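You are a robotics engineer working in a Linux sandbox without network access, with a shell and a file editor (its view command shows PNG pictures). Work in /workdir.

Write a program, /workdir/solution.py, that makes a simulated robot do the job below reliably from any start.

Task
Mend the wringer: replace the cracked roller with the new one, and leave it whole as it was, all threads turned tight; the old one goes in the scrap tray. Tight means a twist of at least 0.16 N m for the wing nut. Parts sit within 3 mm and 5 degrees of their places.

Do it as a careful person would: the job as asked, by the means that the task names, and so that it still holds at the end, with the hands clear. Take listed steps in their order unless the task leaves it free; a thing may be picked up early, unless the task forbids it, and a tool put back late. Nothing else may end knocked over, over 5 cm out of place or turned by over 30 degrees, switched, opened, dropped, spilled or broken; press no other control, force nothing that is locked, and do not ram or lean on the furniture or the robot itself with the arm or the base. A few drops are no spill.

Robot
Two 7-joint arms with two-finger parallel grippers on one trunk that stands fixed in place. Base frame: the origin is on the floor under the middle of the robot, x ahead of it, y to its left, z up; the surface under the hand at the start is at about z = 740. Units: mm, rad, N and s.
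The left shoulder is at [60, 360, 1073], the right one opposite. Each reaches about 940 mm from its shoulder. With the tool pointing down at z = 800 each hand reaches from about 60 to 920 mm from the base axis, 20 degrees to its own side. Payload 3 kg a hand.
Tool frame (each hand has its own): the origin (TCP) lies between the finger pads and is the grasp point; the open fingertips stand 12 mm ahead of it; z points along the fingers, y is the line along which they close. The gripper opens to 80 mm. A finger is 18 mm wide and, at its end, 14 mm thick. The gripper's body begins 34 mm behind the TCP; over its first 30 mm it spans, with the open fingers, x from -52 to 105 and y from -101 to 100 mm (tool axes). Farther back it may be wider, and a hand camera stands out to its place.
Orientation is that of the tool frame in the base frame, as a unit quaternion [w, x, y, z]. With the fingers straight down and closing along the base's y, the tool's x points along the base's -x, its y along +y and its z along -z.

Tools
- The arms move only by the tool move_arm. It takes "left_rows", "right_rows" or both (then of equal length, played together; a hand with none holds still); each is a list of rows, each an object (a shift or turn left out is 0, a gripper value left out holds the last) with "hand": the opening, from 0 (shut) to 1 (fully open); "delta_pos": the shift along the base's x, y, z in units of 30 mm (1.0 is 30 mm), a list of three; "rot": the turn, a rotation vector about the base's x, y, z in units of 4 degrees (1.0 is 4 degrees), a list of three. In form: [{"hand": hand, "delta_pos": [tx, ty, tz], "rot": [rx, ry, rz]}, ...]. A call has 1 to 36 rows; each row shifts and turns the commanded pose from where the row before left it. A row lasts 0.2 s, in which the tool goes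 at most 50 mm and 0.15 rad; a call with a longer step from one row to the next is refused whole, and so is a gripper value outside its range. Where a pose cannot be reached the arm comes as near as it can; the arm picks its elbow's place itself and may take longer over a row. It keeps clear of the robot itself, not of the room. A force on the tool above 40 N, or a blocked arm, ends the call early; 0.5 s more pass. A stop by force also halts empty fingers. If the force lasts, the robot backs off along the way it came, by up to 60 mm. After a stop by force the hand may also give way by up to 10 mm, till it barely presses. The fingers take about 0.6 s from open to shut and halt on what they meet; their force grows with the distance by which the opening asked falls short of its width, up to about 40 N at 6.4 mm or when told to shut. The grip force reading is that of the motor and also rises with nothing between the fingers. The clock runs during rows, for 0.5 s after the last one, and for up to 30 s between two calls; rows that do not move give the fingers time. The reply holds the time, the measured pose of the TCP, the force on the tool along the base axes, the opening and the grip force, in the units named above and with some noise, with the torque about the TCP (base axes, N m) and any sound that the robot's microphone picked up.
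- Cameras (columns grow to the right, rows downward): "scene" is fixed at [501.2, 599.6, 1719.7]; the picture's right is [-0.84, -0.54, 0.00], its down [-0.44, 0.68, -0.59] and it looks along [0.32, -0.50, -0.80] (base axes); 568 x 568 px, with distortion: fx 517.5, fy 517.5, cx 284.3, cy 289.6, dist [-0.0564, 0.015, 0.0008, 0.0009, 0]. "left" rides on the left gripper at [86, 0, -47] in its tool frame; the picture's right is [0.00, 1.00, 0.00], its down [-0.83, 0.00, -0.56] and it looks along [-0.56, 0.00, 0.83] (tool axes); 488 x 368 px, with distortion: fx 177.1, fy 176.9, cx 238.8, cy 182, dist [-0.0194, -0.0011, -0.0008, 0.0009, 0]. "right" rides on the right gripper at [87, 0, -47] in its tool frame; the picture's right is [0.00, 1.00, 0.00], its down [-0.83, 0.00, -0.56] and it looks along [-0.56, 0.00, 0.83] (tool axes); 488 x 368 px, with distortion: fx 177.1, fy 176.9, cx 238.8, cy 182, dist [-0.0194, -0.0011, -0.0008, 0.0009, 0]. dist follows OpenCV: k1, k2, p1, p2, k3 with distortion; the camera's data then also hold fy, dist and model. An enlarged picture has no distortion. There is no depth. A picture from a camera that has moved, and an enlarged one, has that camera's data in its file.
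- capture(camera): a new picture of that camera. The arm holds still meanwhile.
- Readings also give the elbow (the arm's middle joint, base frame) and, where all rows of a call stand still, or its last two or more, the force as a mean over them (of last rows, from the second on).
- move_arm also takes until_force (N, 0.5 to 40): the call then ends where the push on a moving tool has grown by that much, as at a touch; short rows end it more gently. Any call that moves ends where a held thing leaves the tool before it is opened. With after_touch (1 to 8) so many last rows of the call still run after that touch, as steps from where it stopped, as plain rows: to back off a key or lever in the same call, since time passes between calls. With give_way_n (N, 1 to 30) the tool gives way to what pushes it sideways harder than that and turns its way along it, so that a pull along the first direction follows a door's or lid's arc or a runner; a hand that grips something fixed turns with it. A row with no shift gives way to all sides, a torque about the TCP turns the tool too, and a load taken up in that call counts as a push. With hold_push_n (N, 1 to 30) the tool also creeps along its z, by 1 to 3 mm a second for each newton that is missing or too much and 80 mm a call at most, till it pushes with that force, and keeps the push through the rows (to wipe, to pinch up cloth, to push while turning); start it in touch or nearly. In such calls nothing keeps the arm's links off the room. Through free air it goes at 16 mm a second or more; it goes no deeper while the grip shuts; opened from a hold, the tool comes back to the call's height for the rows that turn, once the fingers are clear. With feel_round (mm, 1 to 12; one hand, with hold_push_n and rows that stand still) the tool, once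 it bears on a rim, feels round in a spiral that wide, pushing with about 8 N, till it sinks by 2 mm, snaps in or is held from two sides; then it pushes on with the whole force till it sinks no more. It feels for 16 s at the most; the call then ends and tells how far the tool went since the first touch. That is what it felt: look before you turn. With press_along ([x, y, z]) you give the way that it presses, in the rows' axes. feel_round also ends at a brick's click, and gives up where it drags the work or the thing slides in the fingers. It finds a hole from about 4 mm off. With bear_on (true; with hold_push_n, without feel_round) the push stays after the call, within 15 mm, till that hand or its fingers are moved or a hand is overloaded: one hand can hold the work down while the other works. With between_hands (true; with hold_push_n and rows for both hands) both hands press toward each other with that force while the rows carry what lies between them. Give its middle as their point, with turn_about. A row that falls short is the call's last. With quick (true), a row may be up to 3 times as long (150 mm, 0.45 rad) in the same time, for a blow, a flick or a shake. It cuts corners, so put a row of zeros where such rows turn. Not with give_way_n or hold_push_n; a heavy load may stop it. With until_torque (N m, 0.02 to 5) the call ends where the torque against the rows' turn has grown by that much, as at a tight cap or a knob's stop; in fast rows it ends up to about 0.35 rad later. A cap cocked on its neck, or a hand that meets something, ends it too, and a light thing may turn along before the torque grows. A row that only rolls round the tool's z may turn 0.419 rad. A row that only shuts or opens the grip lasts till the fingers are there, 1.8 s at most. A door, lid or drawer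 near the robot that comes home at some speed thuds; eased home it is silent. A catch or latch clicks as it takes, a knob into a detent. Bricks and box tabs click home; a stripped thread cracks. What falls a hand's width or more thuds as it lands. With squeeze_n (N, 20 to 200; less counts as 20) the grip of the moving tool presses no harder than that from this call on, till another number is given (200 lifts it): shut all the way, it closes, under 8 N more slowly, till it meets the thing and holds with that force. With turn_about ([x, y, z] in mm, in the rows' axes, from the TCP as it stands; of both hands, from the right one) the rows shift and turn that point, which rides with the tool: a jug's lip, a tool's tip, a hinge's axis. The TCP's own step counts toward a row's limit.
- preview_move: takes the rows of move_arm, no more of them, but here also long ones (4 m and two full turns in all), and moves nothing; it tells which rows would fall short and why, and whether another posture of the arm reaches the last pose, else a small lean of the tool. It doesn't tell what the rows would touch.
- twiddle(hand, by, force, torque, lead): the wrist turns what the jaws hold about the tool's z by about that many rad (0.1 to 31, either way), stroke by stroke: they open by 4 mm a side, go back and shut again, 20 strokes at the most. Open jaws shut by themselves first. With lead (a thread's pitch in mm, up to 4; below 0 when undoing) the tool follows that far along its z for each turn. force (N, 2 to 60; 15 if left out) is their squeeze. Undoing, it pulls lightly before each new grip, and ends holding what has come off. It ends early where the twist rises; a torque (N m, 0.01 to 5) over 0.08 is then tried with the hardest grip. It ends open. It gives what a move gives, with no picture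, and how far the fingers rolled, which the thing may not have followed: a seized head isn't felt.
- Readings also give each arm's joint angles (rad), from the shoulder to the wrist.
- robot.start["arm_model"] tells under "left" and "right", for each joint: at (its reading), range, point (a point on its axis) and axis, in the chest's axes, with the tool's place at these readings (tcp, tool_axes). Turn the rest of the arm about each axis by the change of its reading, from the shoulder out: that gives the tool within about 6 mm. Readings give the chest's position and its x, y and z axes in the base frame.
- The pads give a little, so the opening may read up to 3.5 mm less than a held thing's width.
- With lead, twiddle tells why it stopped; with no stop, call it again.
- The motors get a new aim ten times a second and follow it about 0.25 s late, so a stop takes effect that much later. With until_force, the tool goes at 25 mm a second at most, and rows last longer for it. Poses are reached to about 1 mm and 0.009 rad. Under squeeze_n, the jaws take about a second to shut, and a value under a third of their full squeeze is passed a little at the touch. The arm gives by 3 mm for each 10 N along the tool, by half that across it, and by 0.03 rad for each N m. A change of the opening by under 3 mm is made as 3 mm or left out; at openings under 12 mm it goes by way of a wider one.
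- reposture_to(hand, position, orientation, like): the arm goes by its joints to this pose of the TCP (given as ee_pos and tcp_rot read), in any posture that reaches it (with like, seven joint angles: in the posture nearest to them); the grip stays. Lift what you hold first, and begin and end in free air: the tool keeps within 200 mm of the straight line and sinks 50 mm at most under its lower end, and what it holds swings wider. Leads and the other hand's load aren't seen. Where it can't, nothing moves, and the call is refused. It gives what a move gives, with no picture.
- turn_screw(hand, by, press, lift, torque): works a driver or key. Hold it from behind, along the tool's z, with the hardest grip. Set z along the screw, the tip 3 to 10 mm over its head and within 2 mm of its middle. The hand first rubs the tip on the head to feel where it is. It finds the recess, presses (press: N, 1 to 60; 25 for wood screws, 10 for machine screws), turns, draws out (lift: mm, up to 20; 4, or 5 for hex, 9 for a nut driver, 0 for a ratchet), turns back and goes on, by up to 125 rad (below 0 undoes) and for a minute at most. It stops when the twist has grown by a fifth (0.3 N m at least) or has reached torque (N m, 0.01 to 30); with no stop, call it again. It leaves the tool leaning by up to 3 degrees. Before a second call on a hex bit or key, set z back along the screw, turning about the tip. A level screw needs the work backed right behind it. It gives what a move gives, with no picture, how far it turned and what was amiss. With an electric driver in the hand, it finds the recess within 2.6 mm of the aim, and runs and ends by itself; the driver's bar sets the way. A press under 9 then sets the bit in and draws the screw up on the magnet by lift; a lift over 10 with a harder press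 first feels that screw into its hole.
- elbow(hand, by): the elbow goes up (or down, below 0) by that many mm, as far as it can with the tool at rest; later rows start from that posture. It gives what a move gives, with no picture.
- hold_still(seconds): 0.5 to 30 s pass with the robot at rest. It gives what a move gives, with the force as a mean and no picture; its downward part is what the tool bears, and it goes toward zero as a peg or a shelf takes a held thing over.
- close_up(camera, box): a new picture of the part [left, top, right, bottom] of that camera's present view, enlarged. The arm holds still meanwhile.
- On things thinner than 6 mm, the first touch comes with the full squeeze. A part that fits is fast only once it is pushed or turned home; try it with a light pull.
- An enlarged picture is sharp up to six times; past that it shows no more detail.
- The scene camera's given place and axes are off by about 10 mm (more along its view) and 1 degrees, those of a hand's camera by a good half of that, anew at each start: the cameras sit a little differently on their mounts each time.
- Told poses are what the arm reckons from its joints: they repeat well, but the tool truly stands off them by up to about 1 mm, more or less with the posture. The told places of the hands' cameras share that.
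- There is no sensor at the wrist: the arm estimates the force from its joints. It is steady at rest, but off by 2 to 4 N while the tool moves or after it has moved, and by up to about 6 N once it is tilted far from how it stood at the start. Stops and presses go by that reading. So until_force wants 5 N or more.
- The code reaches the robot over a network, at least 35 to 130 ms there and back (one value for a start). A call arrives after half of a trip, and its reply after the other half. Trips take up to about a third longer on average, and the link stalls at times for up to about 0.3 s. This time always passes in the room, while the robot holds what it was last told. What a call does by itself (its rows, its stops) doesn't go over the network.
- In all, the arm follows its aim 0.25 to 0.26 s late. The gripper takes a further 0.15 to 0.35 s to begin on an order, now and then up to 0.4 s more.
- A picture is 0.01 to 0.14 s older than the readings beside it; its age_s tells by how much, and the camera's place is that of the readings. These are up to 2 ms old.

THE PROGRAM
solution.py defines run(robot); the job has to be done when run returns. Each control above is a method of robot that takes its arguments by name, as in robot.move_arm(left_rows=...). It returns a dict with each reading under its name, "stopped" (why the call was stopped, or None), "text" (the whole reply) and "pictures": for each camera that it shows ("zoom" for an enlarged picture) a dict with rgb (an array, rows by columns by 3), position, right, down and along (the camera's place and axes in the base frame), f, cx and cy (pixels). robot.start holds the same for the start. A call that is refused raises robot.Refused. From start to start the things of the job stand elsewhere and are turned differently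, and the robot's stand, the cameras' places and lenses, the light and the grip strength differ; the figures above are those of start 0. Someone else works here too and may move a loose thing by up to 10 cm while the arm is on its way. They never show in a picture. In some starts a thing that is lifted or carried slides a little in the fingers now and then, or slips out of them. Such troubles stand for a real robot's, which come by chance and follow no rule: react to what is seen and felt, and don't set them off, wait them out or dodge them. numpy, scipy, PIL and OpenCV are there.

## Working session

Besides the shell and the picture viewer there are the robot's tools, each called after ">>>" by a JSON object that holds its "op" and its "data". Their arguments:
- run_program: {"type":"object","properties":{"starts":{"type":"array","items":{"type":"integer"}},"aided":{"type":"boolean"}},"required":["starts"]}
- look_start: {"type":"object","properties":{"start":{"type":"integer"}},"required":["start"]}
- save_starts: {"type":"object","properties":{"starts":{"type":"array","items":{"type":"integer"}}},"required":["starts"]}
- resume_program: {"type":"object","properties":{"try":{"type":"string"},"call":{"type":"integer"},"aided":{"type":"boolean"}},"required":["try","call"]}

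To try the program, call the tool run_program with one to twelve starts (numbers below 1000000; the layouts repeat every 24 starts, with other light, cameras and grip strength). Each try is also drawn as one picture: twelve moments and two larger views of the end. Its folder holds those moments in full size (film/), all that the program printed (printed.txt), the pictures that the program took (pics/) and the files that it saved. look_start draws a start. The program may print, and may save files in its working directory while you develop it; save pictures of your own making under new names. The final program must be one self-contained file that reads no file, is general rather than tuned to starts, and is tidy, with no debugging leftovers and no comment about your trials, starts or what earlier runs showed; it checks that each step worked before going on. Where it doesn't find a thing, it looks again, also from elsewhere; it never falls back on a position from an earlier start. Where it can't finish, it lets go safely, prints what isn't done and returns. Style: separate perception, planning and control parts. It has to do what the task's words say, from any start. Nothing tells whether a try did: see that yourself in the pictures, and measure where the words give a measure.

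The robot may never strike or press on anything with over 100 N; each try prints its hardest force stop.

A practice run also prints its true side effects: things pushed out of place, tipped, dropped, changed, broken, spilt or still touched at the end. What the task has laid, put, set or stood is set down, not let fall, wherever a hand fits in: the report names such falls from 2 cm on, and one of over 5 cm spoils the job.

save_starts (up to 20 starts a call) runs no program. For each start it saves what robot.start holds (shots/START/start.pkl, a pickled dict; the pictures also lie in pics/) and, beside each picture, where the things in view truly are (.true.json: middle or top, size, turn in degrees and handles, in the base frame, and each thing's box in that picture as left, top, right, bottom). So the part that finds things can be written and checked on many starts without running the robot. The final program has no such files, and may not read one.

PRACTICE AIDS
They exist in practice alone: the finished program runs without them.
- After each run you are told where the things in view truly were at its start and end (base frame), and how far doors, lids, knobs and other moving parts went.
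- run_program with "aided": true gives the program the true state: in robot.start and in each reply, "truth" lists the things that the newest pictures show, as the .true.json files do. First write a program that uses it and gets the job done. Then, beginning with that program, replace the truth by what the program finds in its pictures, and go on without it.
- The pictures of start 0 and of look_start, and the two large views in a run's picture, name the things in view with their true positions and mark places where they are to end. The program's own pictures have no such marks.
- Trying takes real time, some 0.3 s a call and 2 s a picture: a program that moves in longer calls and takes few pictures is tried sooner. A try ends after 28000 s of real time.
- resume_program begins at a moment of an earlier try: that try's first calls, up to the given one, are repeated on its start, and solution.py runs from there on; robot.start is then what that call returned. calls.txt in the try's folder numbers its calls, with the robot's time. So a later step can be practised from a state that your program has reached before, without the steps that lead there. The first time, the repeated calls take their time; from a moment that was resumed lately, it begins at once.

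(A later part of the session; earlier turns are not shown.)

View /workdir/v/a.png

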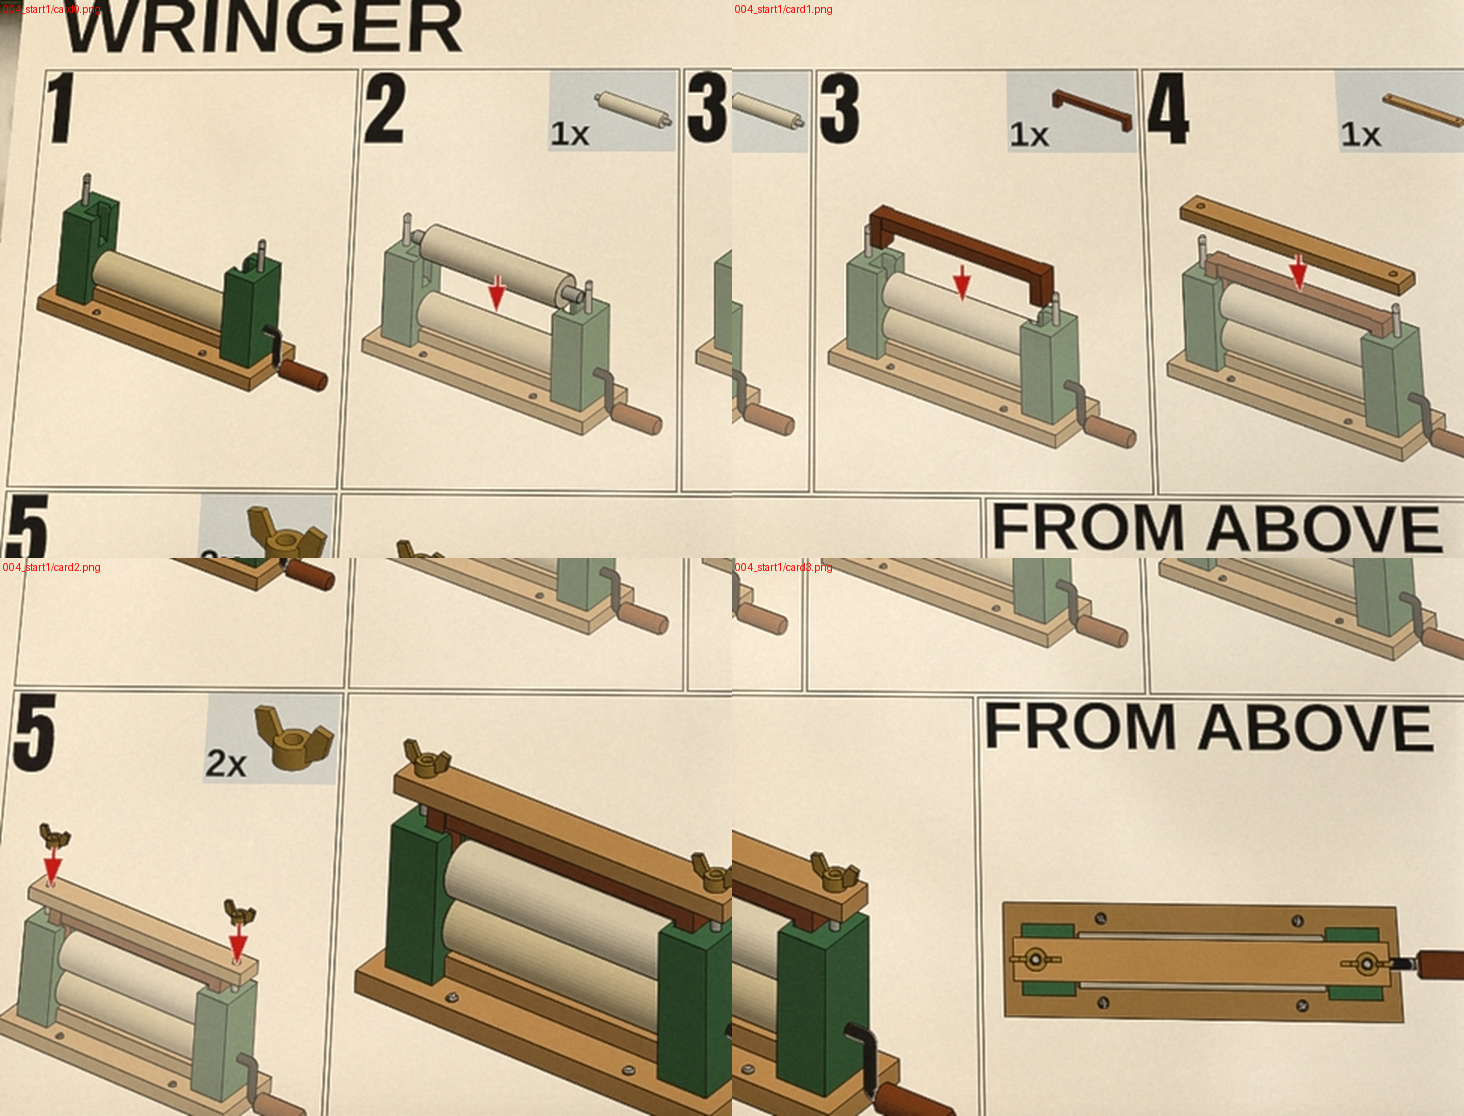

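View /workdir/v/b.png

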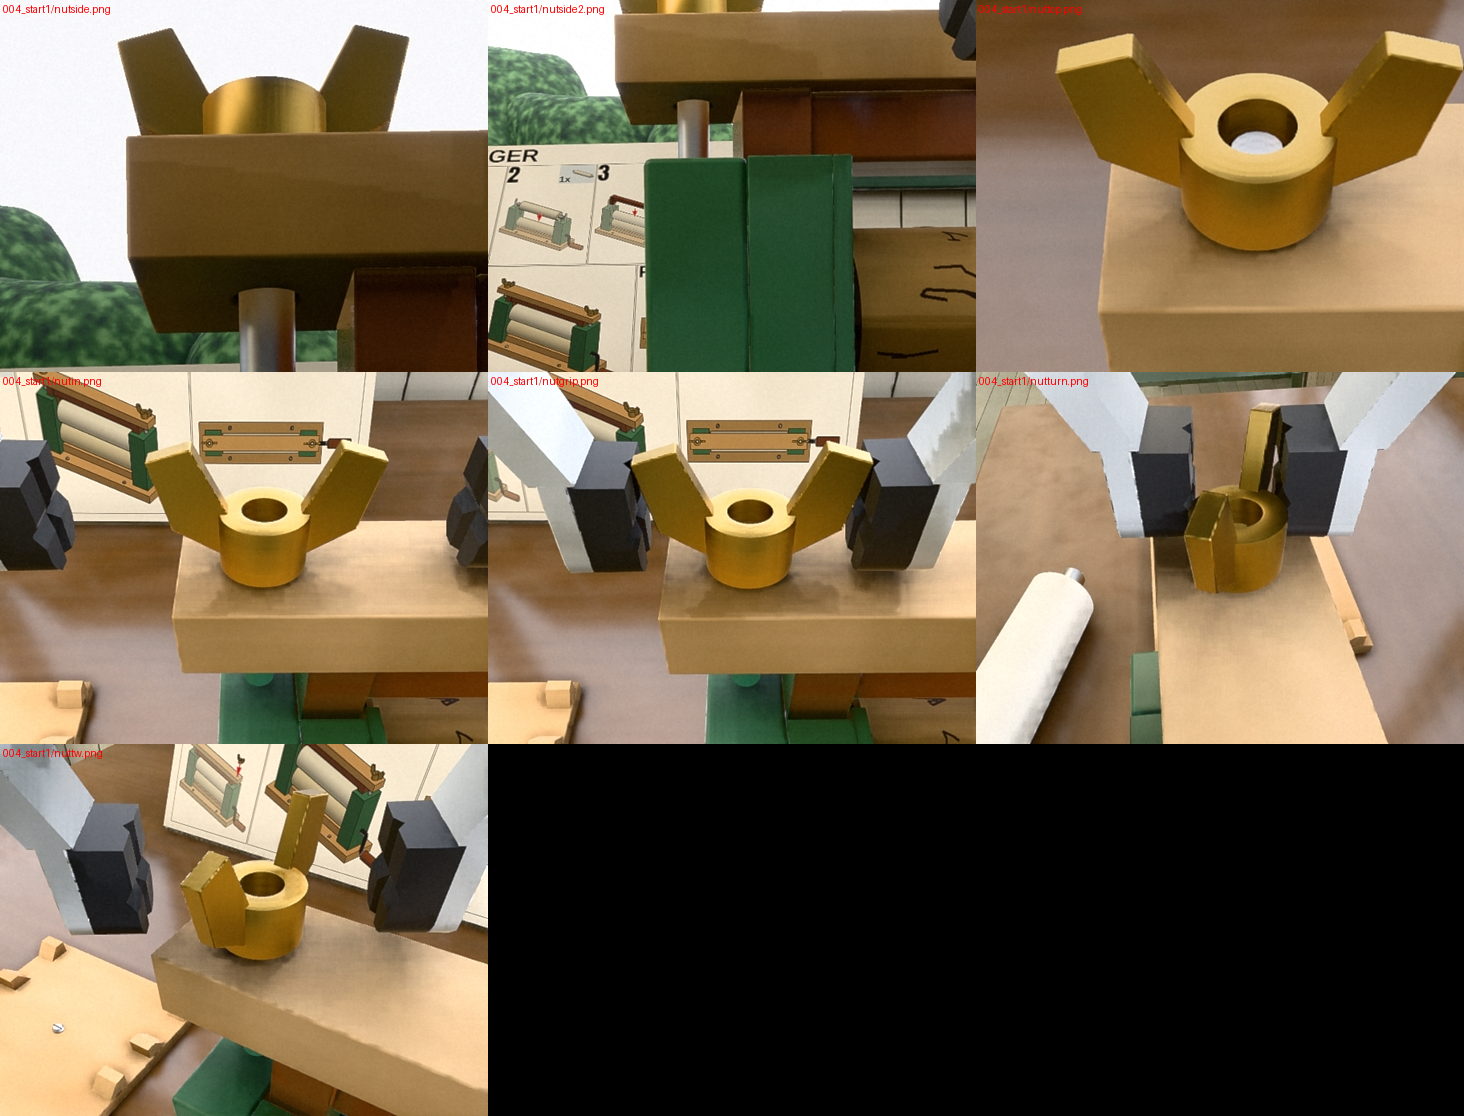

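```bash
cd /workdir; cat > lib0.py <<'E'
import numpy as np, pickle, time
from scipy.spatial.transform import Rotation as Rot
from PIL import Image
np.set_printoptions(precision=2,suppress=True,linewidth=200)
def quat2R(q): return Rot.from_quat([q[1],q[2],q[3],q[0]]).as_matrix()
DOWN=np.array([[-1.,0,0],[0,1,0],[0,0,-1]])
def Rz(a): return Rot.from_rotvec([0,0,np.radians(a)]).as_matrix()
def Ry(a): return Rot.from_rotvec([0,np.radians(a),0]).as_matrix()
def Rx(a): return Rot.from_rotvec([np.radians(a),0,0]).as_matrix()
def rv(R): return Rot.from_matrix(R).as_rotvec()
class Bot:
    def __init__(s,robot):
        s.r=robot; s.last=robot.start; s.n=0
        s.cmd={h:s.pose(h) for h in ('left','right')}; s.verbose=True
    def pose(s,h): return np.array(s.last[h+'_ee_pos']),quat2R(s.last[h+'_tcp_rot'])
    def sync(s,h): s.cmd[h]=s.pose(h)
    def play(s,h,d,w,n,hand=None,tail=0,what='go',**kw):
        row={'delta_pos':list(d/n/30),'rot':list(np.degrees(w)/n/4)}
        if hand is not None: row['hand']=hand
        rows=[dict(row) for _ in range(n)]+[{} for _ in range(tail)]
        p0,R0=s.cmd[h]; s.cmd[h]=(p0+d,Rot.from_rotvec(w).as_matrix()@R0)
        while rows:
            s.last=s.r.move_arm(**{h+'_rows':rows[:36]},**kw); rows=rows[36:]
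            if s.last['stopped']: s.sync(h); break
        if any(k in kw for k in ('give_way_n','hold_push_n')): s.sync(h)
        s.log(h,what)
        return s.last
    def go(s,h,p=None,R=None,step=45,rstep=0.14,**kw):
        p0,R0=s.cmd[h]
        d=(np.array(p,float)-p0) if p is not None else np.zeros(3)
        w=rv(R@R0.T) if R is not None else np.zeros(3)
        n=max(1,int(np.ceil(max(np.linalg.norm(d)/step,np.linalg.norm(w)/rstep))))
        return s.play(h,d,w,n,**kw)
    def by(s,h,d,**kw): return s.go(h,s.cmd[h][0]+np.array(d,float),**kw)
    def roll(s,h,deg,dz=0,rstep=0.4,**kw):
        n=max(1,int(np.ceil(abs(np.radians(deg))/rstep)))
        return s.play(h,np.array([0,0,dz],float),-s.cmd[h][1][:,2]*np.radians(deg),n,what='roll',**kw)
    def log(s,h,what):
        l=s.last; p,R=s.pose(h); pc,Rc=s.cmd[h]
        if s.verbose: print(what,h[0],'t',l['time_s'],p,'yaw %.0f'%np.degrees(np.arctan2(-R[1,0],-R[0,0])),'e',p-pc,np.degrees(rv(R@Rc.T)),'F',l[h+'_force'],'T',l[h+'_ft_torque'],'gap',l[h+'_finger_gap'],l[h+'_gripper_force'],l['stopped'] or '',l.get('sound','') or '')
    def grip(s,h,mm,**kw):
        s.last=s.r.move_arm(**{h+'_rows':[{'hand':mm/80}]},**kw)
        if s.last['stopped']: s.sync(h)
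        s.log(h,'grip'); return s.last
    def still(s,h,t=0.5):
        s.last=s.r.hold_still(seconds=t); s.log(h,'still')
    def cap(s,c,name):
        r=s.r.capture(camera=c); p=r['pictures'][c]; s.save(p,name,r); s.lastcap=r; return p
    def zoom(s,c,box,name):
        r=s.r.close_up(camera=c,box=[int(b) for b in box]); p=r['pictures']['zoom']; s.save(p,name,r); return p
    def save(s,p,name,r):
        Image.fromarray(p['rgb']).save(name+'.png'); pickle.dump((p,{k:v for k,v in r.items() if k!='pictures'},{k:v for k,v in s.last.items() if k!='pictures'}),open(name+'.pkl','wb'))
    def campose(s,c):
        p=s.r.start['pictures'][c]; st=s.r.start
        R0=quat2R(st[c+'_tcp_rot']); p0=np.array(st[c+'_ee_pos']); p1,R1=s.pose(c); D=R1@R0.T
        q=dict(p); q['position']=p1+D@(p['position']-p0)
        for k in ('right','down','along'): q[k]=D@p[k]
        return q
    def zoomat(s,c,X,half,name):
        u=proj(s.campose(c),X); hy=half*.754
        u=np.clip(u,[half,hy],[488-half,368-hy])
        return s.zoom(c,[u[0]-half,u[1]-hy,u[0]+half,u[1]+hy],name)
    def truth(s,name):
        return [(t['centre'],t['yaw'],t['tilt']) for t in s.last['truth'] if t['name']==name]
def proj(p,X):
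    d=np.array(X,float)-p['position']
    return np.array([p['cx']+p['f']*(d@p['right'])/(d@p['along']),p['cy']+p['f']*(d@p['down'])/(d@p['along'])])
E
cat lib0.py > solution.py; cat >> solution.py <<'E'
def run(robot):
    b=Bot(robot); h='left'
    b.go(h,[720,134,1000],Rz(-90)@DOWN); b.still(h); b.still(h,1)
    b.go(h,[720,134,960],step=20); b.still(h); b.still(h,1)
    for d in ([.3,0,0],[.3,0,0],[-.3,0,0],[-.3,0,0],[0,.3,0],[0,.3,0],[0,-.3,0],[0,-.3,0]): b.by(h,d)
    b.grip(h,54)
    b.go(h,[720,134,929.5],step=10); b.still(h)
    b.zoomat(h,[720,134,922],60,'n0')
    b.grip(h,0,squeeze_n=30)
    b.zoomat(h,[720,134,922],60,'n1')
    for i in range(9):
        b.roll(h,10,dz=1.25*10/360); print(b.truth('wing nut')[0])
    b.roll(h,20,dz=1.25*20/360)
    for k in range(12):
        b.grip(h,54); b.roll(h,-180); b.grip(h,0); 
        b.roll(h,180,dz=1.25/2,tail=2); print(b.truth('wing nut')[0]); print(b.last[h+'_joint angles'])
        b.zoomat(h,[720,134,922],45,f's{k:02d}')
        b.by(h,[0,0,2],tail=2); print(b.truth('wing nut')[0])
        b.by(h,[0,0,-2])
    print(b.last['text'])
E
```

```text
(no output)
```

>>> {"op": "run_program", "data": {"starts": [1], "aided": true}}

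```text
start 1: the program ran to its end; ended at 156 s after 114 calls; force stops 0; side effects: wr nut0 is still touched; picture: runs/005_start1/film.png
truly, at the start (base frame, mm): new roller middle [595.0, 209.0, 762.0], turned 73.0 degrees; bearing yoke middle [720.0, 0.0, 875.0], turned -90.0 degrees; pressure bar middle [720.0, 0.0, 906.0], turned -90.0 degrees; wing nut middle [720.0, 134.0, 926.0], turned -90.0 degrees; wing nut middle [720.0, -134.0, 926.0], turned -90.0 degrees; cracked roller middle [720.0, 0.0, 844.0], turned -90.0 degrees; scrap top [790.0, -268.0, 744.0], turned 19.0 degrees; wringer crank middle [720.0, -18.0, 797.0], turned to 0.0 degrees (shut 0.0, open 360.0)
truly, at the end (base frame, mm): new roller middle [595.0, 209.0, 762.0], turned 73.0 degrees; bearing yoke middle [720.0, 0.0, 875.0], turned -90.0 degrees; pressure bar middle [720.0, 0.0, 906.0], turned -90.0 degrees; wing nut middle [720.0, 134.0, 933.0], turned -2.0 degrees; wing nut middle [720.0, -134.0, 926.0], turned -90.0 degrees; cracked roller middle [720.0, 0.0, 844.0], turned -90.0 degrees; scrap top [790.0, -268.0, 744.0], turned 19.0 degrees; wringer crank middle [720.0, -18.0, 797.0], turned to 0.0 degrees (shut 0.0, open 360.0); leaflet middle [1141.0, 234.0, 873.0], turned -91.0 degrees
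truly, parts that move: wringer crank turns from 0 (shut) to 360 (open) degrees: 0 at the start, 0 to 0 on the way, 0 at the end
34.  938.2] yaw -160 e [0.5  0.   2.07] [ 0.11  0.02 -0.19] F [1.4, 1.5, 0.4] T [-0.17, 0.08, -0.08] gap 54.1 0.1  
grip l t 141.4 [720.4 134.1 938.1] yaw -160 e [0.4  0.1  1.97] [ 0.11  0.02 -0.19] F [1.9, 1.5, 0.0] T [-0.22, 0.06, 0.0] gap 16.1 26.6  
roll l t 144.0 [720.  134.2 938.5] yaw 20 e [0.   0.2  1.74] [0.   0.   0.15] F [2.6, 1.5, 1.6] T [0.06, 0.23, 0.13] gap 16.1 26.6  
([720.0, 134.0, 933.0], 178.0, 0)
[0.45, 0.593, -0.147, 1.571, 0.098, 0.984, 0.627]
go l t 145.4 [719.7 134.3 940.3] yaw 20 e [-0.3   0.3   1.54] [0.   0.   0.15] F [2.2, 1.7, -0.1] T [-0.06, 0.08, 0.08] gap 16.1 26.4  
([720.0, 134.0, 935.0], 178.0, 0)
go l t 146.2 [719.6 134.1 938.9] yaw 20 e [-0.4   0.1   2.14] [0.   0.   0.15] F [3.0, 1.5, -0.6] T [-0.1, 0.22, 0.01] gap 16.1 26.1  
grip l t 147.3 [719.7 134.1 938.8] yaw 20 e [-0.3   0.1   2.04] [0.   0.   0.15] F [3.1, 1.6, -0.2] T [-0.12, 0.22, 0.01] gap 54.1 0.1  
roll l t 149.5 [719.2 133.5 938.4] yaw -160 e [-0.8  -0.5   1.64] [ 0.21  0.15 -0.19] F [1.2, 1.4, 1.0] T [-0.16, 0.03, 0.03] gap 54.1 0.1  
grip l t 151.5 [719.7 133.7 939. ] yaw -160 e [-0.3  -0.3   2.24] [ 0.21  0.15 -0.08] F [3.7, 1.4, 0.9] T [-0.05, 0.26, 0.0] gap 15.9 26.5  
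roll l t 154.1 [719.9 134.2 940.2] yaw 20 e [-0.1   0.2   2.82] [-0.07 -0.25  0.15] F [5.5, 1.3, 0.2] T [0.02, -0.01, -0.02] gap 15.9 26.3  
([720.0, 134.0, 934.0], -2.0, 0)
[0.445, 0.59, -0.141, 1.573, 0.093, 0.983, 0.628]
go l t 155.4 [719.5 133.9 941.1] yaw 20 e [-0.5  -0.1   1.72] [ 0.02 -0.11  0.04] F [1.7, 1.0, -0.9] T [0.02, 0.13, 0.01] gap 15.9 26.1  
([719.0, 134.0, 935.0], -2.0, 1)
go l t 156.2 [719.9 134.  939.8] yaw 20 e [-0.1   0.    2.42] [ 0.02 -0.11 -0.08] F [-0.2, 0.1, -0.7] T [0.09, -0.01, 0.09] gap 15.9 26.1  
time_s: 156.2
left_ee_pos: [719.9, 134.0, 939.8]
left_tcp_rot: [0.001, -0.173, 0.985, 0.0]
left_force: [-0.2, 0.1, -0.7]
left_ft_torque: [0.09, -0.01, 0.09]
left_finger_gap: 15.9
left_gripper_force: 26.1
left_joint angles: [0.443, 0.592, -0.138, 1.571, 0.093, 0.986, 0.625]
left_elbow: [285.0, 266.0, 1290.1]
right_ee_pos: [580.5, -249.2, 1213.0]
right_tcp_rot: [0.0, 0.0, 1.0, 0.0]
right_force: [-0.3, -0.1, 1.1]
right_ft_torque: [0.02, -0.14, 0.12]
right_finger_gap: 80.1
right_gripper_force: 0.1
right_joint angles: [0.103, -0.094, 0.101, 1.813, 0.009, 1.422, 0.202]
right_elbow: [111.0, -345.9, 1395.2]
left joints allow a turn about the tool's z of: [4.712, -1.571]
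chest position: [0.1, 0.0, 1073.1]
chest axes: [[1.0, 0.0, 0.0], [0.0, 1.0, 0.0], [0.0, 0.0, 1.0]]
```

```bash
cd /workdir; R=$(ls -d runs/* | tail -1); cat $R/printed.txt | head -150
```

```text
go l t 3.1 [ 719.4  133.2 1000. ] yaw -90 e [-0.6 -0.8  0. ] [-0.16 -0.   -0.  ] F [1.5, 2.5, 0.1] T [-0.18, 0.07, 0.09] gap 80.1 0.1  
still l t 4.1 [ 719.3  133.5 1000. ] yaw -90 e [-0.7 -0.5  0. ] [-0.08 -0.08  0.08] F [1.5, 2.4, 0.4] T [-0.16, 0.07, 0.1] gap 80.1 0.0  
still l t 5.7 [ 719.3  133.6 1000. ] yaw -90 e [-0.7 -0.4  0. ] [-0.08 -0.08  0.08] F [1.6, 2.3, 0.3] T [-0.15, 0.07, 0.1] gap 80.1 0.1  
go l t 6.7 [719.5 133.9 960.4] yaw -90 e [-0.5 -0.1  0.4] [-0.08 -0.08  0.08] F [2.4, -0.8, 0.9] T [-0.04, 0.29, 0.18] gap 80.1 0.1  
still l t 7.8 [719.6 133.8 960.6] yaw -90 e [-0.4 -0.2  0.6] [-0.08 -0.08  0.08] F [2.0, -0.1, 0.3] T [-0.14, 0.25, 0.13] gap 80.1 0.0  
still l t 9.3 [719.7 133.8 960.6] yaw -90 e [-0.3 -0.2  0.6] [-0.08 -0.08  0.08] F [2.0, -0.2, 0.3] T [-0.13, 0.25, 0.13] gap 80.1 0.0  
go l t 10.1 [719.7 133.8 960.6] yaw -90 e [-0.6 -0.2  0.6] [-0.08 -0.08  0.08] F [2.0, -0.1, 0.3] T [-0.15, 0.26, 0.13] gap 80.1 0.0  
go l t 10.9 [720.4 134.4 960.6] yaw -90 e [-0.2  0.4  0.6] [-0.08 -0.08  0.08] F [1.9, 0.8, 0.6] T [-0.19, 0.29, 0.18] gap 80.1 0.1  
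go l t 11.7 [720.3 134.3 960.5] yaw -90 e [0.  0.3 0.5] [-0.08 -0.08  0.08] F [2.0, 0.7, 0.6] T [-0.17, 0.3, 0.18] gap 80.1 0.0  
go l t 12.5 [719.6 133.9 960.8] yaw -90 e [-0.4 -0.1  0.8] [-0.08 -0.08  0.08] F [2.7, 1.4, 1.5] T [-0.12, 0.3, 0.21] gap 80.1 0.0  
go l t 13.3 [719.7 134.  960.8] yaw -90 e [-0.3 -0.3  0.8] [-0.08 -0.08  0.08] F [2.8, 1.2, 1.4] T [-0.1, 0.32, 0.22] gap 80.1 0.1  
go l t 14.0 [719.7 134.  960.7] yaw -90 e [-0.3 -0.6  0.7] [-0.08 -0.08  0.08] F [2.8, 1.4, 1.5] T [-0.11, 0.32, 0.21] gap 80.1 0.0  
go l t 14.8 [719.6 134.  960.7] yaw -90 e [-0.4 -0.3  0.7] [-0.08 -0.08  0.08] F [2.8, 1.3, 1.3] T [-0.11, 0.32, 0.21] gap 80.1 0.1  
go l t 15.6 [719.6 134.  960.7] yaw -90 e [-0.4  0.   0.7] [-0.08 -0.08  0.08] F [2.7, 1.4, 1.3] T [-0.12, 0.31, 0.21] gap 80.1 0.0  
grip l t 16.8 [719.7 134.  960.7] yaw -90 e [-0.3  0.   0.7] [-0.08 -0.08  0.08] F [2.8, 1.1, 1.3] T [-0.09, 0.31, 0.21] gap 54.1 0.1  
go l t 18.2 [719.7 133.8 930. ] yaw -90 e [-0.3 -0.2  0.5] [-0.08 -0.08  0.08] F [0.7, 0.4, 1.7] T [-0.03, 0.03, 0.2] gap 54.1 0.1  
still l t 19.2 [719.7 133.8 930.1] yaw -90 e [-0.3 -0.2  0.6] [-0.08 -0.08  0.08] F [0.7, 0.2, 1.7] T [-0.02, 0.03, 0.21] gap 54.1 0.1  
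grip l t 22.0 [720.1 133.8 930.1] yaw -90 e [ 0.1 -0.2  0.6] [-0.08 -0.08  0.08] F [0.1, 1.0, 1.9] T [-0.11, -0.1, 0.2] gap 17.2 26.3  
roll l t 23.0 [720.1 133.6 930.1] yaw -80 e [ 0.1  -0.4   0.57] [-0.07 -0.09 -0.02] F [2.7, 1.1, 1.2] T [-0.07, 0.25, -0.01] gap 16.9 25.4  
([720.0, 134.0, 926.0], -90.0, 0)
roll l t 24.6 [720.2 133.6 930. ] yaw -70 e [ 0.2  -0.4   0.43] [-0.23 -0.12  0.36] F [5.5, -0.8, 0.7] T [-0.11, 0.2, 0.08] gap 16.1 25.4  
([720.0, 134.0, 926.0], -90.0, 0)
roll l t 25.4 [720.2 133.7 930.1] yaw -61 e [ 0.2 -0.3  0.5] [ 0.    0.   -0.67] F [3.2, 1.1, -0.5] T [-0.07, 0.17, -0.21] gap 16.1 25.7  
([720.0, 134.0, 926.0], -86.0, 0)
roll l t 26.1 [720.4 133.8 930.1] yaw -50 e [ 0.4  -0.2   0.46] [ 0.    0.   -0.05] F [2.3, 2.0, -0.7] T [-0.29, -0.04, -0.01] gap 16.4 25.3  
([720.0, 134.0, 926.0], -76.0, 0)
roll l t 26.9 [720.4 133.8 930.1] yaw -40 e [ 0.4  -0.2   0.43] [0.   0.   0.23] F [3.7, 1.5, 2.6] T [-0.14, 0.29, 0.09] gap 16.4 25.9  
([720.0, 134.0, 926.0], -66.0, 0)
roll l t 27.7 [720.4 134.  930.2] yaw -30 e [0.4  0.   0.49] [-0.03 -0.11 -0.13] F [4.3, 1.7, 0.4] T [-0.11, 0.03, 0.06] gap 16.1 25.4  
([720.0, 134.0, 926.0], -56.0, 0)
roll l t 28.5 [720.4 134.  930.2] yaw -20 e [0.4  0.   0.46] [-0.04 -0.23 -0.04] F [4.8, 1.1, 0.9] T [-0.17, 0.1, 0.2] gap 16.1 25.7  
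([720.0, 134.0, 926.0], -45.0, 0)
roll l t 29.3 [720.4 134.1 930.2] yaw -10 e [0.4  0.1  0.42] [ 0.08 -0.35 -0.1 ] F [4.6, 2.9, 1.2] T [-0.19, 0.08, 0.12] gap 16.1 25.4  
([720.0, 134.0, 926.0], -35.0, 0)
roll l t 30.1 [720.4 134.1 930.3] yaw 0 e [0.4  0.1  0.49] [-0.11 -0.11  0.23] F [5.5, 1.4, 0.9] T [-0.14, 0.14, 0.2] gap 16.1 25.0  
([720.0, 134.0, 926.0], -25.0, 0)
roll l t 30.8 [720.3 134.2 930.4] yaw 20 e [0.3  0.2  0.52] [ 0.04 -0.23  0.15] F [5.4, 1.1, 0.2] T [0.02, 0.15, 0.04] gap 16.1 25.8  
grip l t 32.0 [719.6 133.9 930.3] yaw 20 e [-0.4  -0.1   0.42] [ 0.04 -0.23  0.15] F [2.2, 0.4, 0.5] T [-0.01, 0.15, 0.12] gap 54.1 0.0  
roll l t 34.2 [719.6 133.9 930.6] yaw -160 e [-0.4  -0.1   0.72] [ 0.36 -0.05 -0.42] F [2.0, 1.9, -0.2] T [-0.07, 0.03, 0.2] gap 54.1 0.0  
grip l t 36.2 [719.5 133.8 930.5] yaw -160 e [-0.5  -0.2   0.62] [ 0.04 -0.23  0.04] F [0.4, 1.0, 1.1] T [0.09, -0.06, 0.07] gap 16.1 25.3  
roll l t 38.8 [720.5 134.4 930.7] yaw 20 e [0.5  0.4  0.19] [ 0.25 -0.07  0.28] F [4.2, 2.5, 0.9] T [-0.29, 0.23, 0.1] gap 16.1 25.8  
([720.0, 134.0, 927.0], 176.0, 0)
[0.443, 0.606, -0.14, 1.569, 0.093, 0.974, 0.632]
go l t 40.1 [720.5 134.4 930.7] yaw 20 e [ 0.5   0.4  -1.81] [ 0.25 -0.07  0.28] F [5.8, 1.8, -2.4] T [-0.29, 0.19, 0.07] gap 16.1 25.8  
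([720.0, 134.0, 927.0], 176.0, 0)
go l t 40.9 [720.5 134.4 930.7] yaw 20 e [0.5  0.4  0.19] [0.23 0.04 0.28] F [4.6, 2.3, 1.1] T [-0.28, 0.24, 0.06] gap 16.1 25.5  
grip l t 42.1 [719.6 133.7 931. ] yaw 20 e [-0.4  -0.3   0.49] [ 0.25 -0.07  0.28] F [2.1, 1.2, 0.5] T [-0.14, 0.15, 0.08] gap 54.1 0.1  
roll l t 44.3 [719.1 134.1 931.3] yaw -160 e [-0.9   0.1   0.79] [ 0.13 -0.09 -0.3 ] F [1.3, 1.2, 1.6] T [0.02, 0.09, 0.03] gap 54.1 0.0  
grip l t 46.5 [719.6 133.9 930.6] yaw -160 e [-0.4  -0.1   0.09] [ 0.11  0.02 -0.08] F [0.1, 2.1, 0.8] T [-0.13, -0.12, 0.13] gap 16.1 26.4  
roll l t 49.0 [720.5 134.2 931.3] yaw 21 e [0.5  0.2  0.17] [ 0.04 -0.23  0.51] F [4.9, -0.1, 0.7] T [0.07, 0.12, -0.01] gap 16.1 26.6  
([720.0, 134.0, 927.0], -3.0, 0)
[0.469, 0.606, -0.169, 1.574, 0.113, 0.969, 0.621]
go l t 50.4 [720.5 134.3 931.3] yaw 21 e [ 0.5   0.3  -1.83] [ 0.04 -0.23  0.51] F [6.3, -0.6, -2.6] T [0.03, 0.08, -0.01] gap 16.1 26.5  
([720.0, 134.0, 927.0], -3.0, 0)
go l t 51.2 [720.5 134.3 931.3] yaw 21 e [0.5  0.3  0.17] [ 0.04 -0.23  0.51] F [4.8, 0.0, 0.7] T [0.04, 0.12, 0.0] gap 16.1 25.7  
grip l t 52.4 [719.5 134.  931.4] yaw 20 e [-0.5   0.    0.27] [ 0.04 -0.23  0.04] F [2.0, 1.4, -0.1] T [-0.13, 0.2, 0.14] gap 54.1 0.0  
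roll l t 54.6 [719.4 134.4 931.8] yaw -160 e [-0.6   0.4   0.67] [ 0.15 -0.21 -0.42] F [1.6, 0.1, 0.4] T [0.07, 0.04, 0.02] gap 54.1 0.0  
grip l t 56.8 [719.6 134.1 931.9] yaw -160 e [-0.4   0.1   0.77] [ 0.15 -0.21  0.15] F [1.6, 0.5, 1.0] T [-0.07, 0.0, 0.06] gap 16.1 26.5  
roll l t 59.4 [720.5 134.3 932.4] yaw 20 e [0.5  0.3  0.64] [-0.09 -0.13  0.17] F [5.5, 1.4, -1.0] T [-0.07, 0.18, 0.11] gap 16.1 25.8  
([720.0, 134.0, 928.0], 177.0, 0)
[0.463, 0.604, -0.162, 1.573, 0.112, 0.974, 0.62]
go l t 60.8 [720.5 134.3 932.4] yaw 20 e [ 0.5   0.3  -1.36] [-0.09 -0.13  0.17] F [6.9, 0.8, -4.6] T [-0.08, 0.15, 0.11] gap 16.1 25.8  
([720.0, 134.0, 928.0], 177.0, 0)
go l t 61.6 [720.5 134.3 932.4] yaw 20 e [0.5  0.3  0.64] [-0.09 -0.13  0.17] F [5.7, 1.2, -1.1] T [-0.06, 0.18, 0.1] gap 16.1 26.8  
grip l t 62.8 [719.8 134.  932.3] yaw 20 e [-0.2   0.    0.54] [-0.11 -0.02  0.15] F [3.0, 1.7, -0.5] T [0.08, 0.17, 0.08] gap 54.1 0.3  
roll l t 65.1 [720.  134.2 932.4] yaw -160 e [0.   0.2  0.64] [-0.02  0.11 -0.08] F [2.0, 1.4, 2.1] T [-0.05, 0.13, 0.14] gap 54.1 0.0  
grip l t 67.1 [719.9 134.1 932.5] yaw -160 e [-0.1   0.1   0.74] [ 0.    0.   -0.08] F [2.2, 1.4, 2.4] T [-0.2, 0.13, 0.11] gap 16.1 26.6  
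roll l t 69.7 [720.2 134.  932.9] yaw 20 e [0.2  0.   0.52] [-0.07 -0.25  0.04] F [2.6, -0.3, -0.3] T [-0.07, 0.09, 0.06] gap 16.1 25.9  
([720.0, 134.0, 928.0], -3.0, 0)
[0.461, 0.6, -0.159, 1.574, 0.106, 0.97, 0.618]
go l t 71.0 [720.2 134.  932.9] yaw 20 e [ 0.2   0.   -1.48] [-0.07 -0.25  0.04] F [6.7, -0.3, -4.2] T [-0.07, 0.07, 0.04] gap 16.1 26.5  
([720.0, 134.0, 928.0], -3.0, 0)
go l t 71.8 [720.2 134.  932.9] yaw 20 e [0.2  0.   0.52] [-0.07 -0.25  0.04] F [3.0, -0.1, -0.5] T [-0.07, 0.11, 0.05] gap 16.1 26.3  
grip l t 73.2 [719.1 133.7 933.1] yaw 20 e [-0.9  -0.3   0.72] [-0.07 -0.25  0.04] F [1.9, 0.4, 0.2] T [-0.1, 0.08, 0.15] gap 54.1 0.1  
roll l t 75.4 [719.4 133.7 933.3] yaw -161 e [-0.6  -0.3   0.92] [ 0.38 -0.17 -0.55] F [2.1, 0.3, 0.6] T [0.09, 0.03, 0.06] gap 54.1 0.0  
grip l t 78.0 [719.6 134.1 933.1] yaw -160 e [-0.4   0.1   0.72] [0.21 0.15 0.15] F [3.0, 1.4, -0.5] T [-0.04, 0.23, 0.08] gap 16.1 26.0  
roll l t 80.6 [720.2 134.2 933.7] yaw 20 e [0.2  0.2  0.69] [-0.09 -0.13  0.28] F [4.2, 0.7, 0.0] T [-0.06, 0.19, 0.02] gap 16.1 25.9  
([720.0, 134.0, 929.0], 177.0, 0)
[0.456, 0.6, -0.154, 1.573, 0.105, 0.974, 0.625]
go l t 81.9 [720.2 134.2 933.7] yaw 20 e [ 0.2   0.2  -1.31] [-0.09 -0.13  0.28] F [5.3, 0.1, -3.4] T [-0.08, 0.13, 0.02] gap 16.1 26.3  
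([720.0, 134.0, 929.0], 177.0, 0)
go l t 82.7 [720.2 134.2 933.7] yaw 20 e [0.2  0.2  0.69] [-0.09 -0.13  0.28] F [4.0, 0.6, 0.1] T [-0.06, 0.17, 0.01] gap 16.1 26.4  
grip l t 84.1 [719.6 133.7 934.2] yaw 20 e [-0.4  -0.3   1.19] [-0.09 -0.13  0.15] F [1.4, 1.1, 0.2] T [-0.15, 0.04, 0.08] gap 54.1 0.1  
roll l t 86.3 [719.6 133.7 934.3] yaw -160 e [-0.4  -0.3   1.29] [ 0.21  0.15 -0.42] F [2.0, 1.9, 1.4] T [-0.12, 0.21, 0.04] gap 54.1 0.0  
grip l t 89.0 [719.9 134.1 933.9] yaw -160 e [-0.1   0.1   0.89] [ 0.07  0.25 -0.08] F [2.5, 0.4, 0.9] T [-0.12, 0.12, -0.09] gap 16.1 25.7  
roll l t 91.6 [719.9 134.2 934.6] yaw 21 e [-0.1   0.2   0.97] [-0.09 -0.13  0.51] F [3.9, 1.9, -0.2] T [-0.11, -0.01, 0.13] gap 16.1 26.2  
([720.0, 134.0, 930.0], -2.0, 0)
[0.445, 0.599, -0.141, 1.573, 0.098, 0.976, 0.63]
go l t 92.9 [719.9 134.2 934.6] yaw 21 e [-0.1   0.2  -1.03] [-0.09 -0.13  0.51] F [5.3, 1.5, -3.7] T [-0.12, -0.05, 0.13] gap 16.1 26.1  
([720.0, 134.0, 930.0], -2.0, 0)
go l t 93.7 [719.9 134.2 934.6] yaw 21 e [-0.1   0.2   0.97] [-0.09 -0.13  0.51] F [4.0, 1.9, -0.4] T [-0.11, -0.02, 0.15] gap 16.1 26.2  
grip l t 94.9 [719.3 133.7 934.6] yaw 20 e [-0.7  -0.3   0.97] [-0.09 -0.13  0.04] F [1.8, 2.6, 0.0] T [-0.21, 0.21, 0.06] gap 54.1 0.1  
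roll l t 97.1 [720.  133.7 934.4] yaw -160 e [ 0.   -0.3   0.77] [ 0.25 -0.07 -0.19] F [0.9, 0.5, -0.6] T [-0.09, 0.05, 0.02] gap 54.1 0.1  
grip l t 99.3 [719.7 133.7 934.9] yaw -160 e [-0.3  -0.3   1.27] [ 0.25 -0.07  0.15] F [0.4, 1.1, 1.3] T [-0.06, 0.15, 0.1] gap 16.1 25.9  
roll l t 101.8 [720.3 134.2 935.3] yaw 20 e [0.3  0.2  1.04] [-0.23 -0.04  0.28] F [3.1, 1.3, 1.0] T [-0.05, 0.0, -0.07] gap 16.1 26.1  
([720.0, 134.0, 930.0], 178.0, 0)
[0.468, 0.599, -0.169, 1.573, 0.119, 0.977, 0.616]
go l t 103.2 [720.3 134.2 935.3] yaw 20 e [ 0.3   0.2  -0.96] [-0.34 -0.06  0.28] F [4.8, 0.6, -2.8] T [-0.04, -0.03, -0.07] gap 16.1 25.5  
([720.0, 134.0, 930.0], 178.0, 0)
go l t 104.0 [720.3 134.2 935.3] yaw 20 e [0.3  0.2  1.04] [-0.34 -0.06  0.28] F [3.7, 1.2, 0.8] T [-0.04, 0.02, -0.07] gap 16.1 26.2  
grip l t 105.4 [719.3 133.8 935.7] yaw 20 e [-0.7  -0.2   1.44] [-0.21 -0.15  0.28] F [1.2, 0.6, 0.0] T [-0.02, 0.07, 0.06] gap 54.1 0.0  
roll l t 107.6 [719.6 134.2 935.6] yaw -160 e [-0.4   0.2   1.34] [ 0.09  0.13 -0.19] F [2.8, 1.9, -0.3] T [-0.25, 0.21, 0.16] gap 54.1 0.1  
grip l t 110.2 [719.8 134.1 935.8] yaw -160 e [-0.2   0.1   1.54] [0.07 0.25 0.04] F [2.9, 1.2, -0.2] T [-0.08, 0.25, 0.08] gap 16.1 26.0  
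roll l t 112.8 [720.2 134.2 936.2] yaw 20 e [0.2  0.2  1.32] [-0.21 -0.15  0.39] F [5.7, 3.5, 0.3] T [-0.31, 0.27, 0.06] gap 16.1 25.6  
([720.0, 134.0, 931.0], -2.0, 0)
[0.464, 0.597, -0.164, 1.573, 0.113, 0.977, 0.621]
go l t 114.2 [720.2 134.2 936.2] yaw 20 e [ 0.2   0.2  -0.68] [-0.21 -0.15  0.39] F [6.9, 2.8, -3.2] T [-0.34, 0.22, 0.07] gap 16.1 26.0  
([720.0, 134.0, 931.0], -2.0, 0)
go l t 115.0 [720.2 134.2 936.2] yaw 20 e [0.2  0.2  1.32] [-0.21 -0.15  0.39] F [5.8, 3.2, 0.3] T [-0.31, 0.27, 0.07] gap 16.1 25.5  
grip l t 116.2 [719.4 133.7 936.4] yaw 20 e [-0.6  -0.3   1.52] [-0.21 -0.15 -0.08] F [3.3, 2.9, 0.3] T [-0.34, 0.37, 0.08] gap 54.1 0.0  
roll l t 118.3 [719.9 133.5 936.7] yaw -161 e [-0.1  -0.5   1.82] [ 0.38 -0.17 -0.55] F [0.8, 2.3, 0.7] T [-0.23, 0.03, 0.1] gap 54.1 0.0  
grip l t 120.5 [719.8 134.  936.6] yaw -160 e [-0.2   0.    1.72] [0.07 0.25 0.15] F [3.0, 2.1, 0.2] T [-0.18, 0.32, 0.0] gap 16.1 25.7  
roll l t 123.1 [720.5 134.1 937.2] yaw 20 e [0.5  0.1  1.69] [-0.09 -0.13  0.39] F [5.2, 1.0, 1.1] T [-0.06, 0.07, -0.03] gap 16.1 25.5  
([720.0, 134.0, 932.0], 178.0, 0)
[0.461, 0.597, -0.161, 1.571, 0.108, 0.981, 0.623]
go l t 124.5 [720.5 134.1 937.2] yaw 20 e [ 0.5   0.1  -0.31] [-0.09 -0.13  0.39] F [6.6, 0.4, -2.6] T [-0.09, 0.04, -0.04] gap 16.1 25.4  
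([720.0, 134.0, 932.0], 178.0, 0)
go l t 125.2 [720.5 134.1 937.2] yaw 20 e [0.5  0.1  1.69] [-0.09 -0.13  0.39] F [5.3, 0.8, 1.0] T [-0.07, 0.06, -0.03] gap 16.1 25.9  
grip l t 126.4 [719.5 133.7 937.4] yaw 20 e [-0.5  -0.3   1.89] [-0.09 -0.13 -0.08] F [1.8, 1.8, 0.5] T [-0.25, -0.01, 0.09] gap 54.1 0.0  
roll l t 128.6 [719.9 133.8 937.4] yaw -160 e [-0.1  -0.2   1.89] [ 0.32  0.17 -0.3 ] F [1.2, 0.9, 1.6] T [-0.12, 0.09, -0.12] gap 54.1 0.1  
grip l t 130.8 [719.7 134.  937.4] yaw -160 e [-0.3   0.    1.89] [ 0.09  0.13 -0.19] F [1.9, 0.7, 0.8] T [-0.1, 0.09, 0.02] gap 16.1 26.1  
roll l t 133.4 [720.5 134.3 938. ] yaw 20 e [0.5  0.3  1.87] [-0.05 -0.36  0.15] F [5.5, 0.8, 1.0] T [-0.02, 0.22, 0.07] gap 16.1 26.3  
([720.0, 134.0, 932.0], -2.0, 0)
[0.456, 0.593, -0.154, 1.574, 0.103, 0.976, 0.621]
go l t 134.7 [720.5 134.3 938. ] yaw 20 e [ 0.5   0.3  -0.13] [-0.05 -0.36  0.15] F [6.4, 0.5, -2.5] T [-0.04, 0.15, 0.07] gap 16.1 26.0  
([720.0, 134.0, 932.0], -2.0, 0)
go l t 135.5 [720.5 134.3 938. ] yaw 20 e [0.5  0.3  1.87] [-0.05 -0.36  0.15] F [5.3, 1.0, 0.9] T [-0.02, 0.2, 0.07] gap 16.1 26.3  
grip l t 136.7 [719.5 133.8 938. ] yaw 20 e [-0.5  -0.2   1.87] [-0.36  0.05  0.15] F [2.1, 1.3, 0.5] T [-0.19, 0.13, 0.13] gap 54.1 0.1  
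roll l t 138.9 [720.5 134.  938.2] yaw -160 e [0.5  0.   2.07] [ 0.11  0.02 -0.19] F [1.4, 1.5, 0.4] T [-0.17, 0.08, -0.08] gap 54.1 0.1  
grip l t 141.4 [720.4 134.1 938.1] yaw -160 e [0.4  0.1  1.97] [ 0.11  0.02 -0.19] F [1.9, 1.5, 0.0] T [-0.22, 0.06, 0.0] gap 16.1 26.6  
roll l t 144.0 [720.  134.2 938.5] yaw 20 e [0.   0.2  1.74] [0.   0.   0.15] F [2.6, 1.5, 1.6] T [0.06, 0.23, 0.13] gap 16.1 26.6  
([720.0, 134.0, 933.0], 178.0, 0)
[0.45, 0.593, -0.147, 1.571, 0.098, 0.984, 0.627]
go l t 145.4 [719.7 134.3 940.3] yaw 20 e [-0.3   0.3   1.54] [0.   0.   0.15] F [2.2, 1.7, -0.1] T [-0.06, 0.08, 0.08] gap 16.1 26.4  
([720.0, 134.0, 935.0], 178.0, 0)
go l t 146.2 [719.6 134.1 938.9] yaw 20 e [-0.4   0.1   2.14] [0.   0.   0.15] F [3.0, 1.5, -0.6] T [-0.1, 0.22, 0.01] gap 16.1 26.1  
grip l t 147.3 [719.7 134.1 938.8] yaw 20 e [-0.3   0.1   2.04] [0.   0.   0.15] F [3.1, 1.6, -0.2] T [-0.12, 0.22, 0.01] gap 54.1 0.1  
roll l t 149.5 [719.2 133.5 938.4] yaw -160 e [-0.8  -0.5   1.64] [ 0.21  0.15 -0.19] F [1.2, 1.4, 1.0] T [-0.16, 0.03, 0.03] gap 54.1 0.1  
grip l t 151.5 [719.7 133.7 939. ] yaw -160 e [-0.3  -0.3   2.24] [ 0.21  0.15 -0.08] F [3.7, 1.4, 0.9] T [-0.05, 0.26, 0.0] gap 15.9 26.5  
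roll l t 154.1 [719.9 134.2 940.2] yaw 20 e [-0.1   0.2   2.82] [-0.07 -0.25  0.15] F [5.5, 1.3, 0.2] T [0.02, -0.01, -0.02] gap 15.9 26.3  
([720.0, 134.0, 934.0], -2.0, 0)
[0.445, 0.59, -0.141, 1.573, 0.093, 0.983, 0.628]
go l t 155.4 [719.5 133.9 941.1] yaw 20 e [-0.5  -0.1   1.72] [ 0.02 -0.11  0.04] F [1.7, 1.0, -0.9] T [0.02, 0.13, 0.01] gap 15.9 26.1  
([719.0, 134.0, 935.0], -2.0, 1)
go l t 156.2 [719.9 134.  939.8] yaw 20 e [-0.1   0.    2.42] [ 0.02 -0.11 -0.08] F [-0.2, 0.1, -0.7] T [0.09, -0.01, 0.09] gap 15.9 26.1  
time_s: 156.2
left_ee_pos: [719.9, 134.0, 939.8]
left_tcp_rot: [0.001, -0.173, 0.985, 0.0]
left_force: [-0.2, 0.1, -0.7]
left_ft_torque: [0.09, -0.01, 0.09]
```

```bash
cd /workdir; python3 - <<'E'
s=open('lib0.py').read()
s=s.replace("""    def go(s,h,p=None,R=None,step=45,rstep=0.14,**kw):
        p0,R0=s.cmd[h]
""","""    def both(s,rows,**kw):
        s.last=s.r.move_arm(**{h+'_rows':r for h,r in rows.items()},**kw)
        for h in rows: s.sync(h); s.log(h,'both')
    def go(s,h,p=None,R=None,step=45,rstep=0.14,**kw):
        if p is not None and kw.pop('anchor',True): s.cmd[h]=(s.pose(h)[0],s.cmd[h][1])
        p0,R0=s.cmd[h]
""").replace("return s.go(h,s.cmd[h][0]+np.array(d,float),**kw)","return s.go(h,s.cmd[h][0]+np.array(d,float),anchor=False,**kw)")
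s+='''
SG={'left':1,'right':-1}
def rollrows(deg,dz=0):
    n=max(1,int(np.ceil(abs(deg)/23.9)))
    return [{'rot':[0,0,deg/n/4],'delta_pos':[0,0,dz/n/30]} for _ in range(n)]
'''
open('lib0.py','w').write(s)
E
cat lib0.py > solution.py; cat >> solution.py <<'E'
def run(robot):
    b=Bot(robot); H=('left','right')
    t={x['name']:x for x in robot.start['truth']}
    x0,y0,_=t['pressure bar']['centre']
    yaw0={'left':-90,'right':-90}
    b.go('left',[x0,y0+134,1000],Rz(-90)@DOWN,hand=54/80)
    b.go('right',[x0,y0-134,1000],Rz(90)@DOWN,hand=54/80)
    for h in H: b.go(h,[x0,y0+SG[h]*134,960]); b.go(h,[x0,y0+SG[h]*134,929],step=15)
    b.both({h:[{'hand':0}]+rollrows(100,.3) for h in H})
    print(b.truth('wing nut'))
    st=[{'hand':54/80}]+rollrows(-180)+[{'hand':0}]+rollrows(180,.625)
    for k in range(6):
        b.both({h:st+st for h in H}); print(b.truth('wing nut'))
    b.both({h:[{'delta_pos':[0,0,2/30]}]*2 for h in H}); print(b.truth('wing nut'))
    for h in H:
        b.by(h,[0,0,30]); b.go(h,R=Rz(-90*SG[h])@DOWN)
        b.zoomat(h,b.pose(h)[0]+[0,0,-8],45,'held_'+h)
        b.zoomat(h,[x0,y0+SG[h]*134,915],45,'stud_'+h)
    for h,xy in (('left',[x0-130,560]),('right',[x0-130,-480])):
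        b.go(h,xy+[970]); b.go(h,xy+[775]); b.go(h,xy+[750],until_force=5); b.grip(h,54); b.by(h,[0,0,40]); print(b.truth('wing nut'))
        b.zoomat(h,xy+[750],45,'tab_'+h)
        b.go(h,[x0-130,SG[h]*400,1100],DOWN); b.cap(h,'over_'+h)
    h='left'
    b.go(h,[x0,y0,980],Rz(-90)@DOWN); b.go(h,[x0,y0,907],step=20); b.grip(h,0); b.cap(h,'bar_grip')
    b.by(h,[0,0,40],step=10); b.cap(h,'bar_lift'); print(b.truth('pressure bar'))
    b.go(h,[x0+110,y0+100,960]); b.go(h,[x0+140,y0+130,960]); 
    print(b.last['text'])
E
```

```text
(no output)
```

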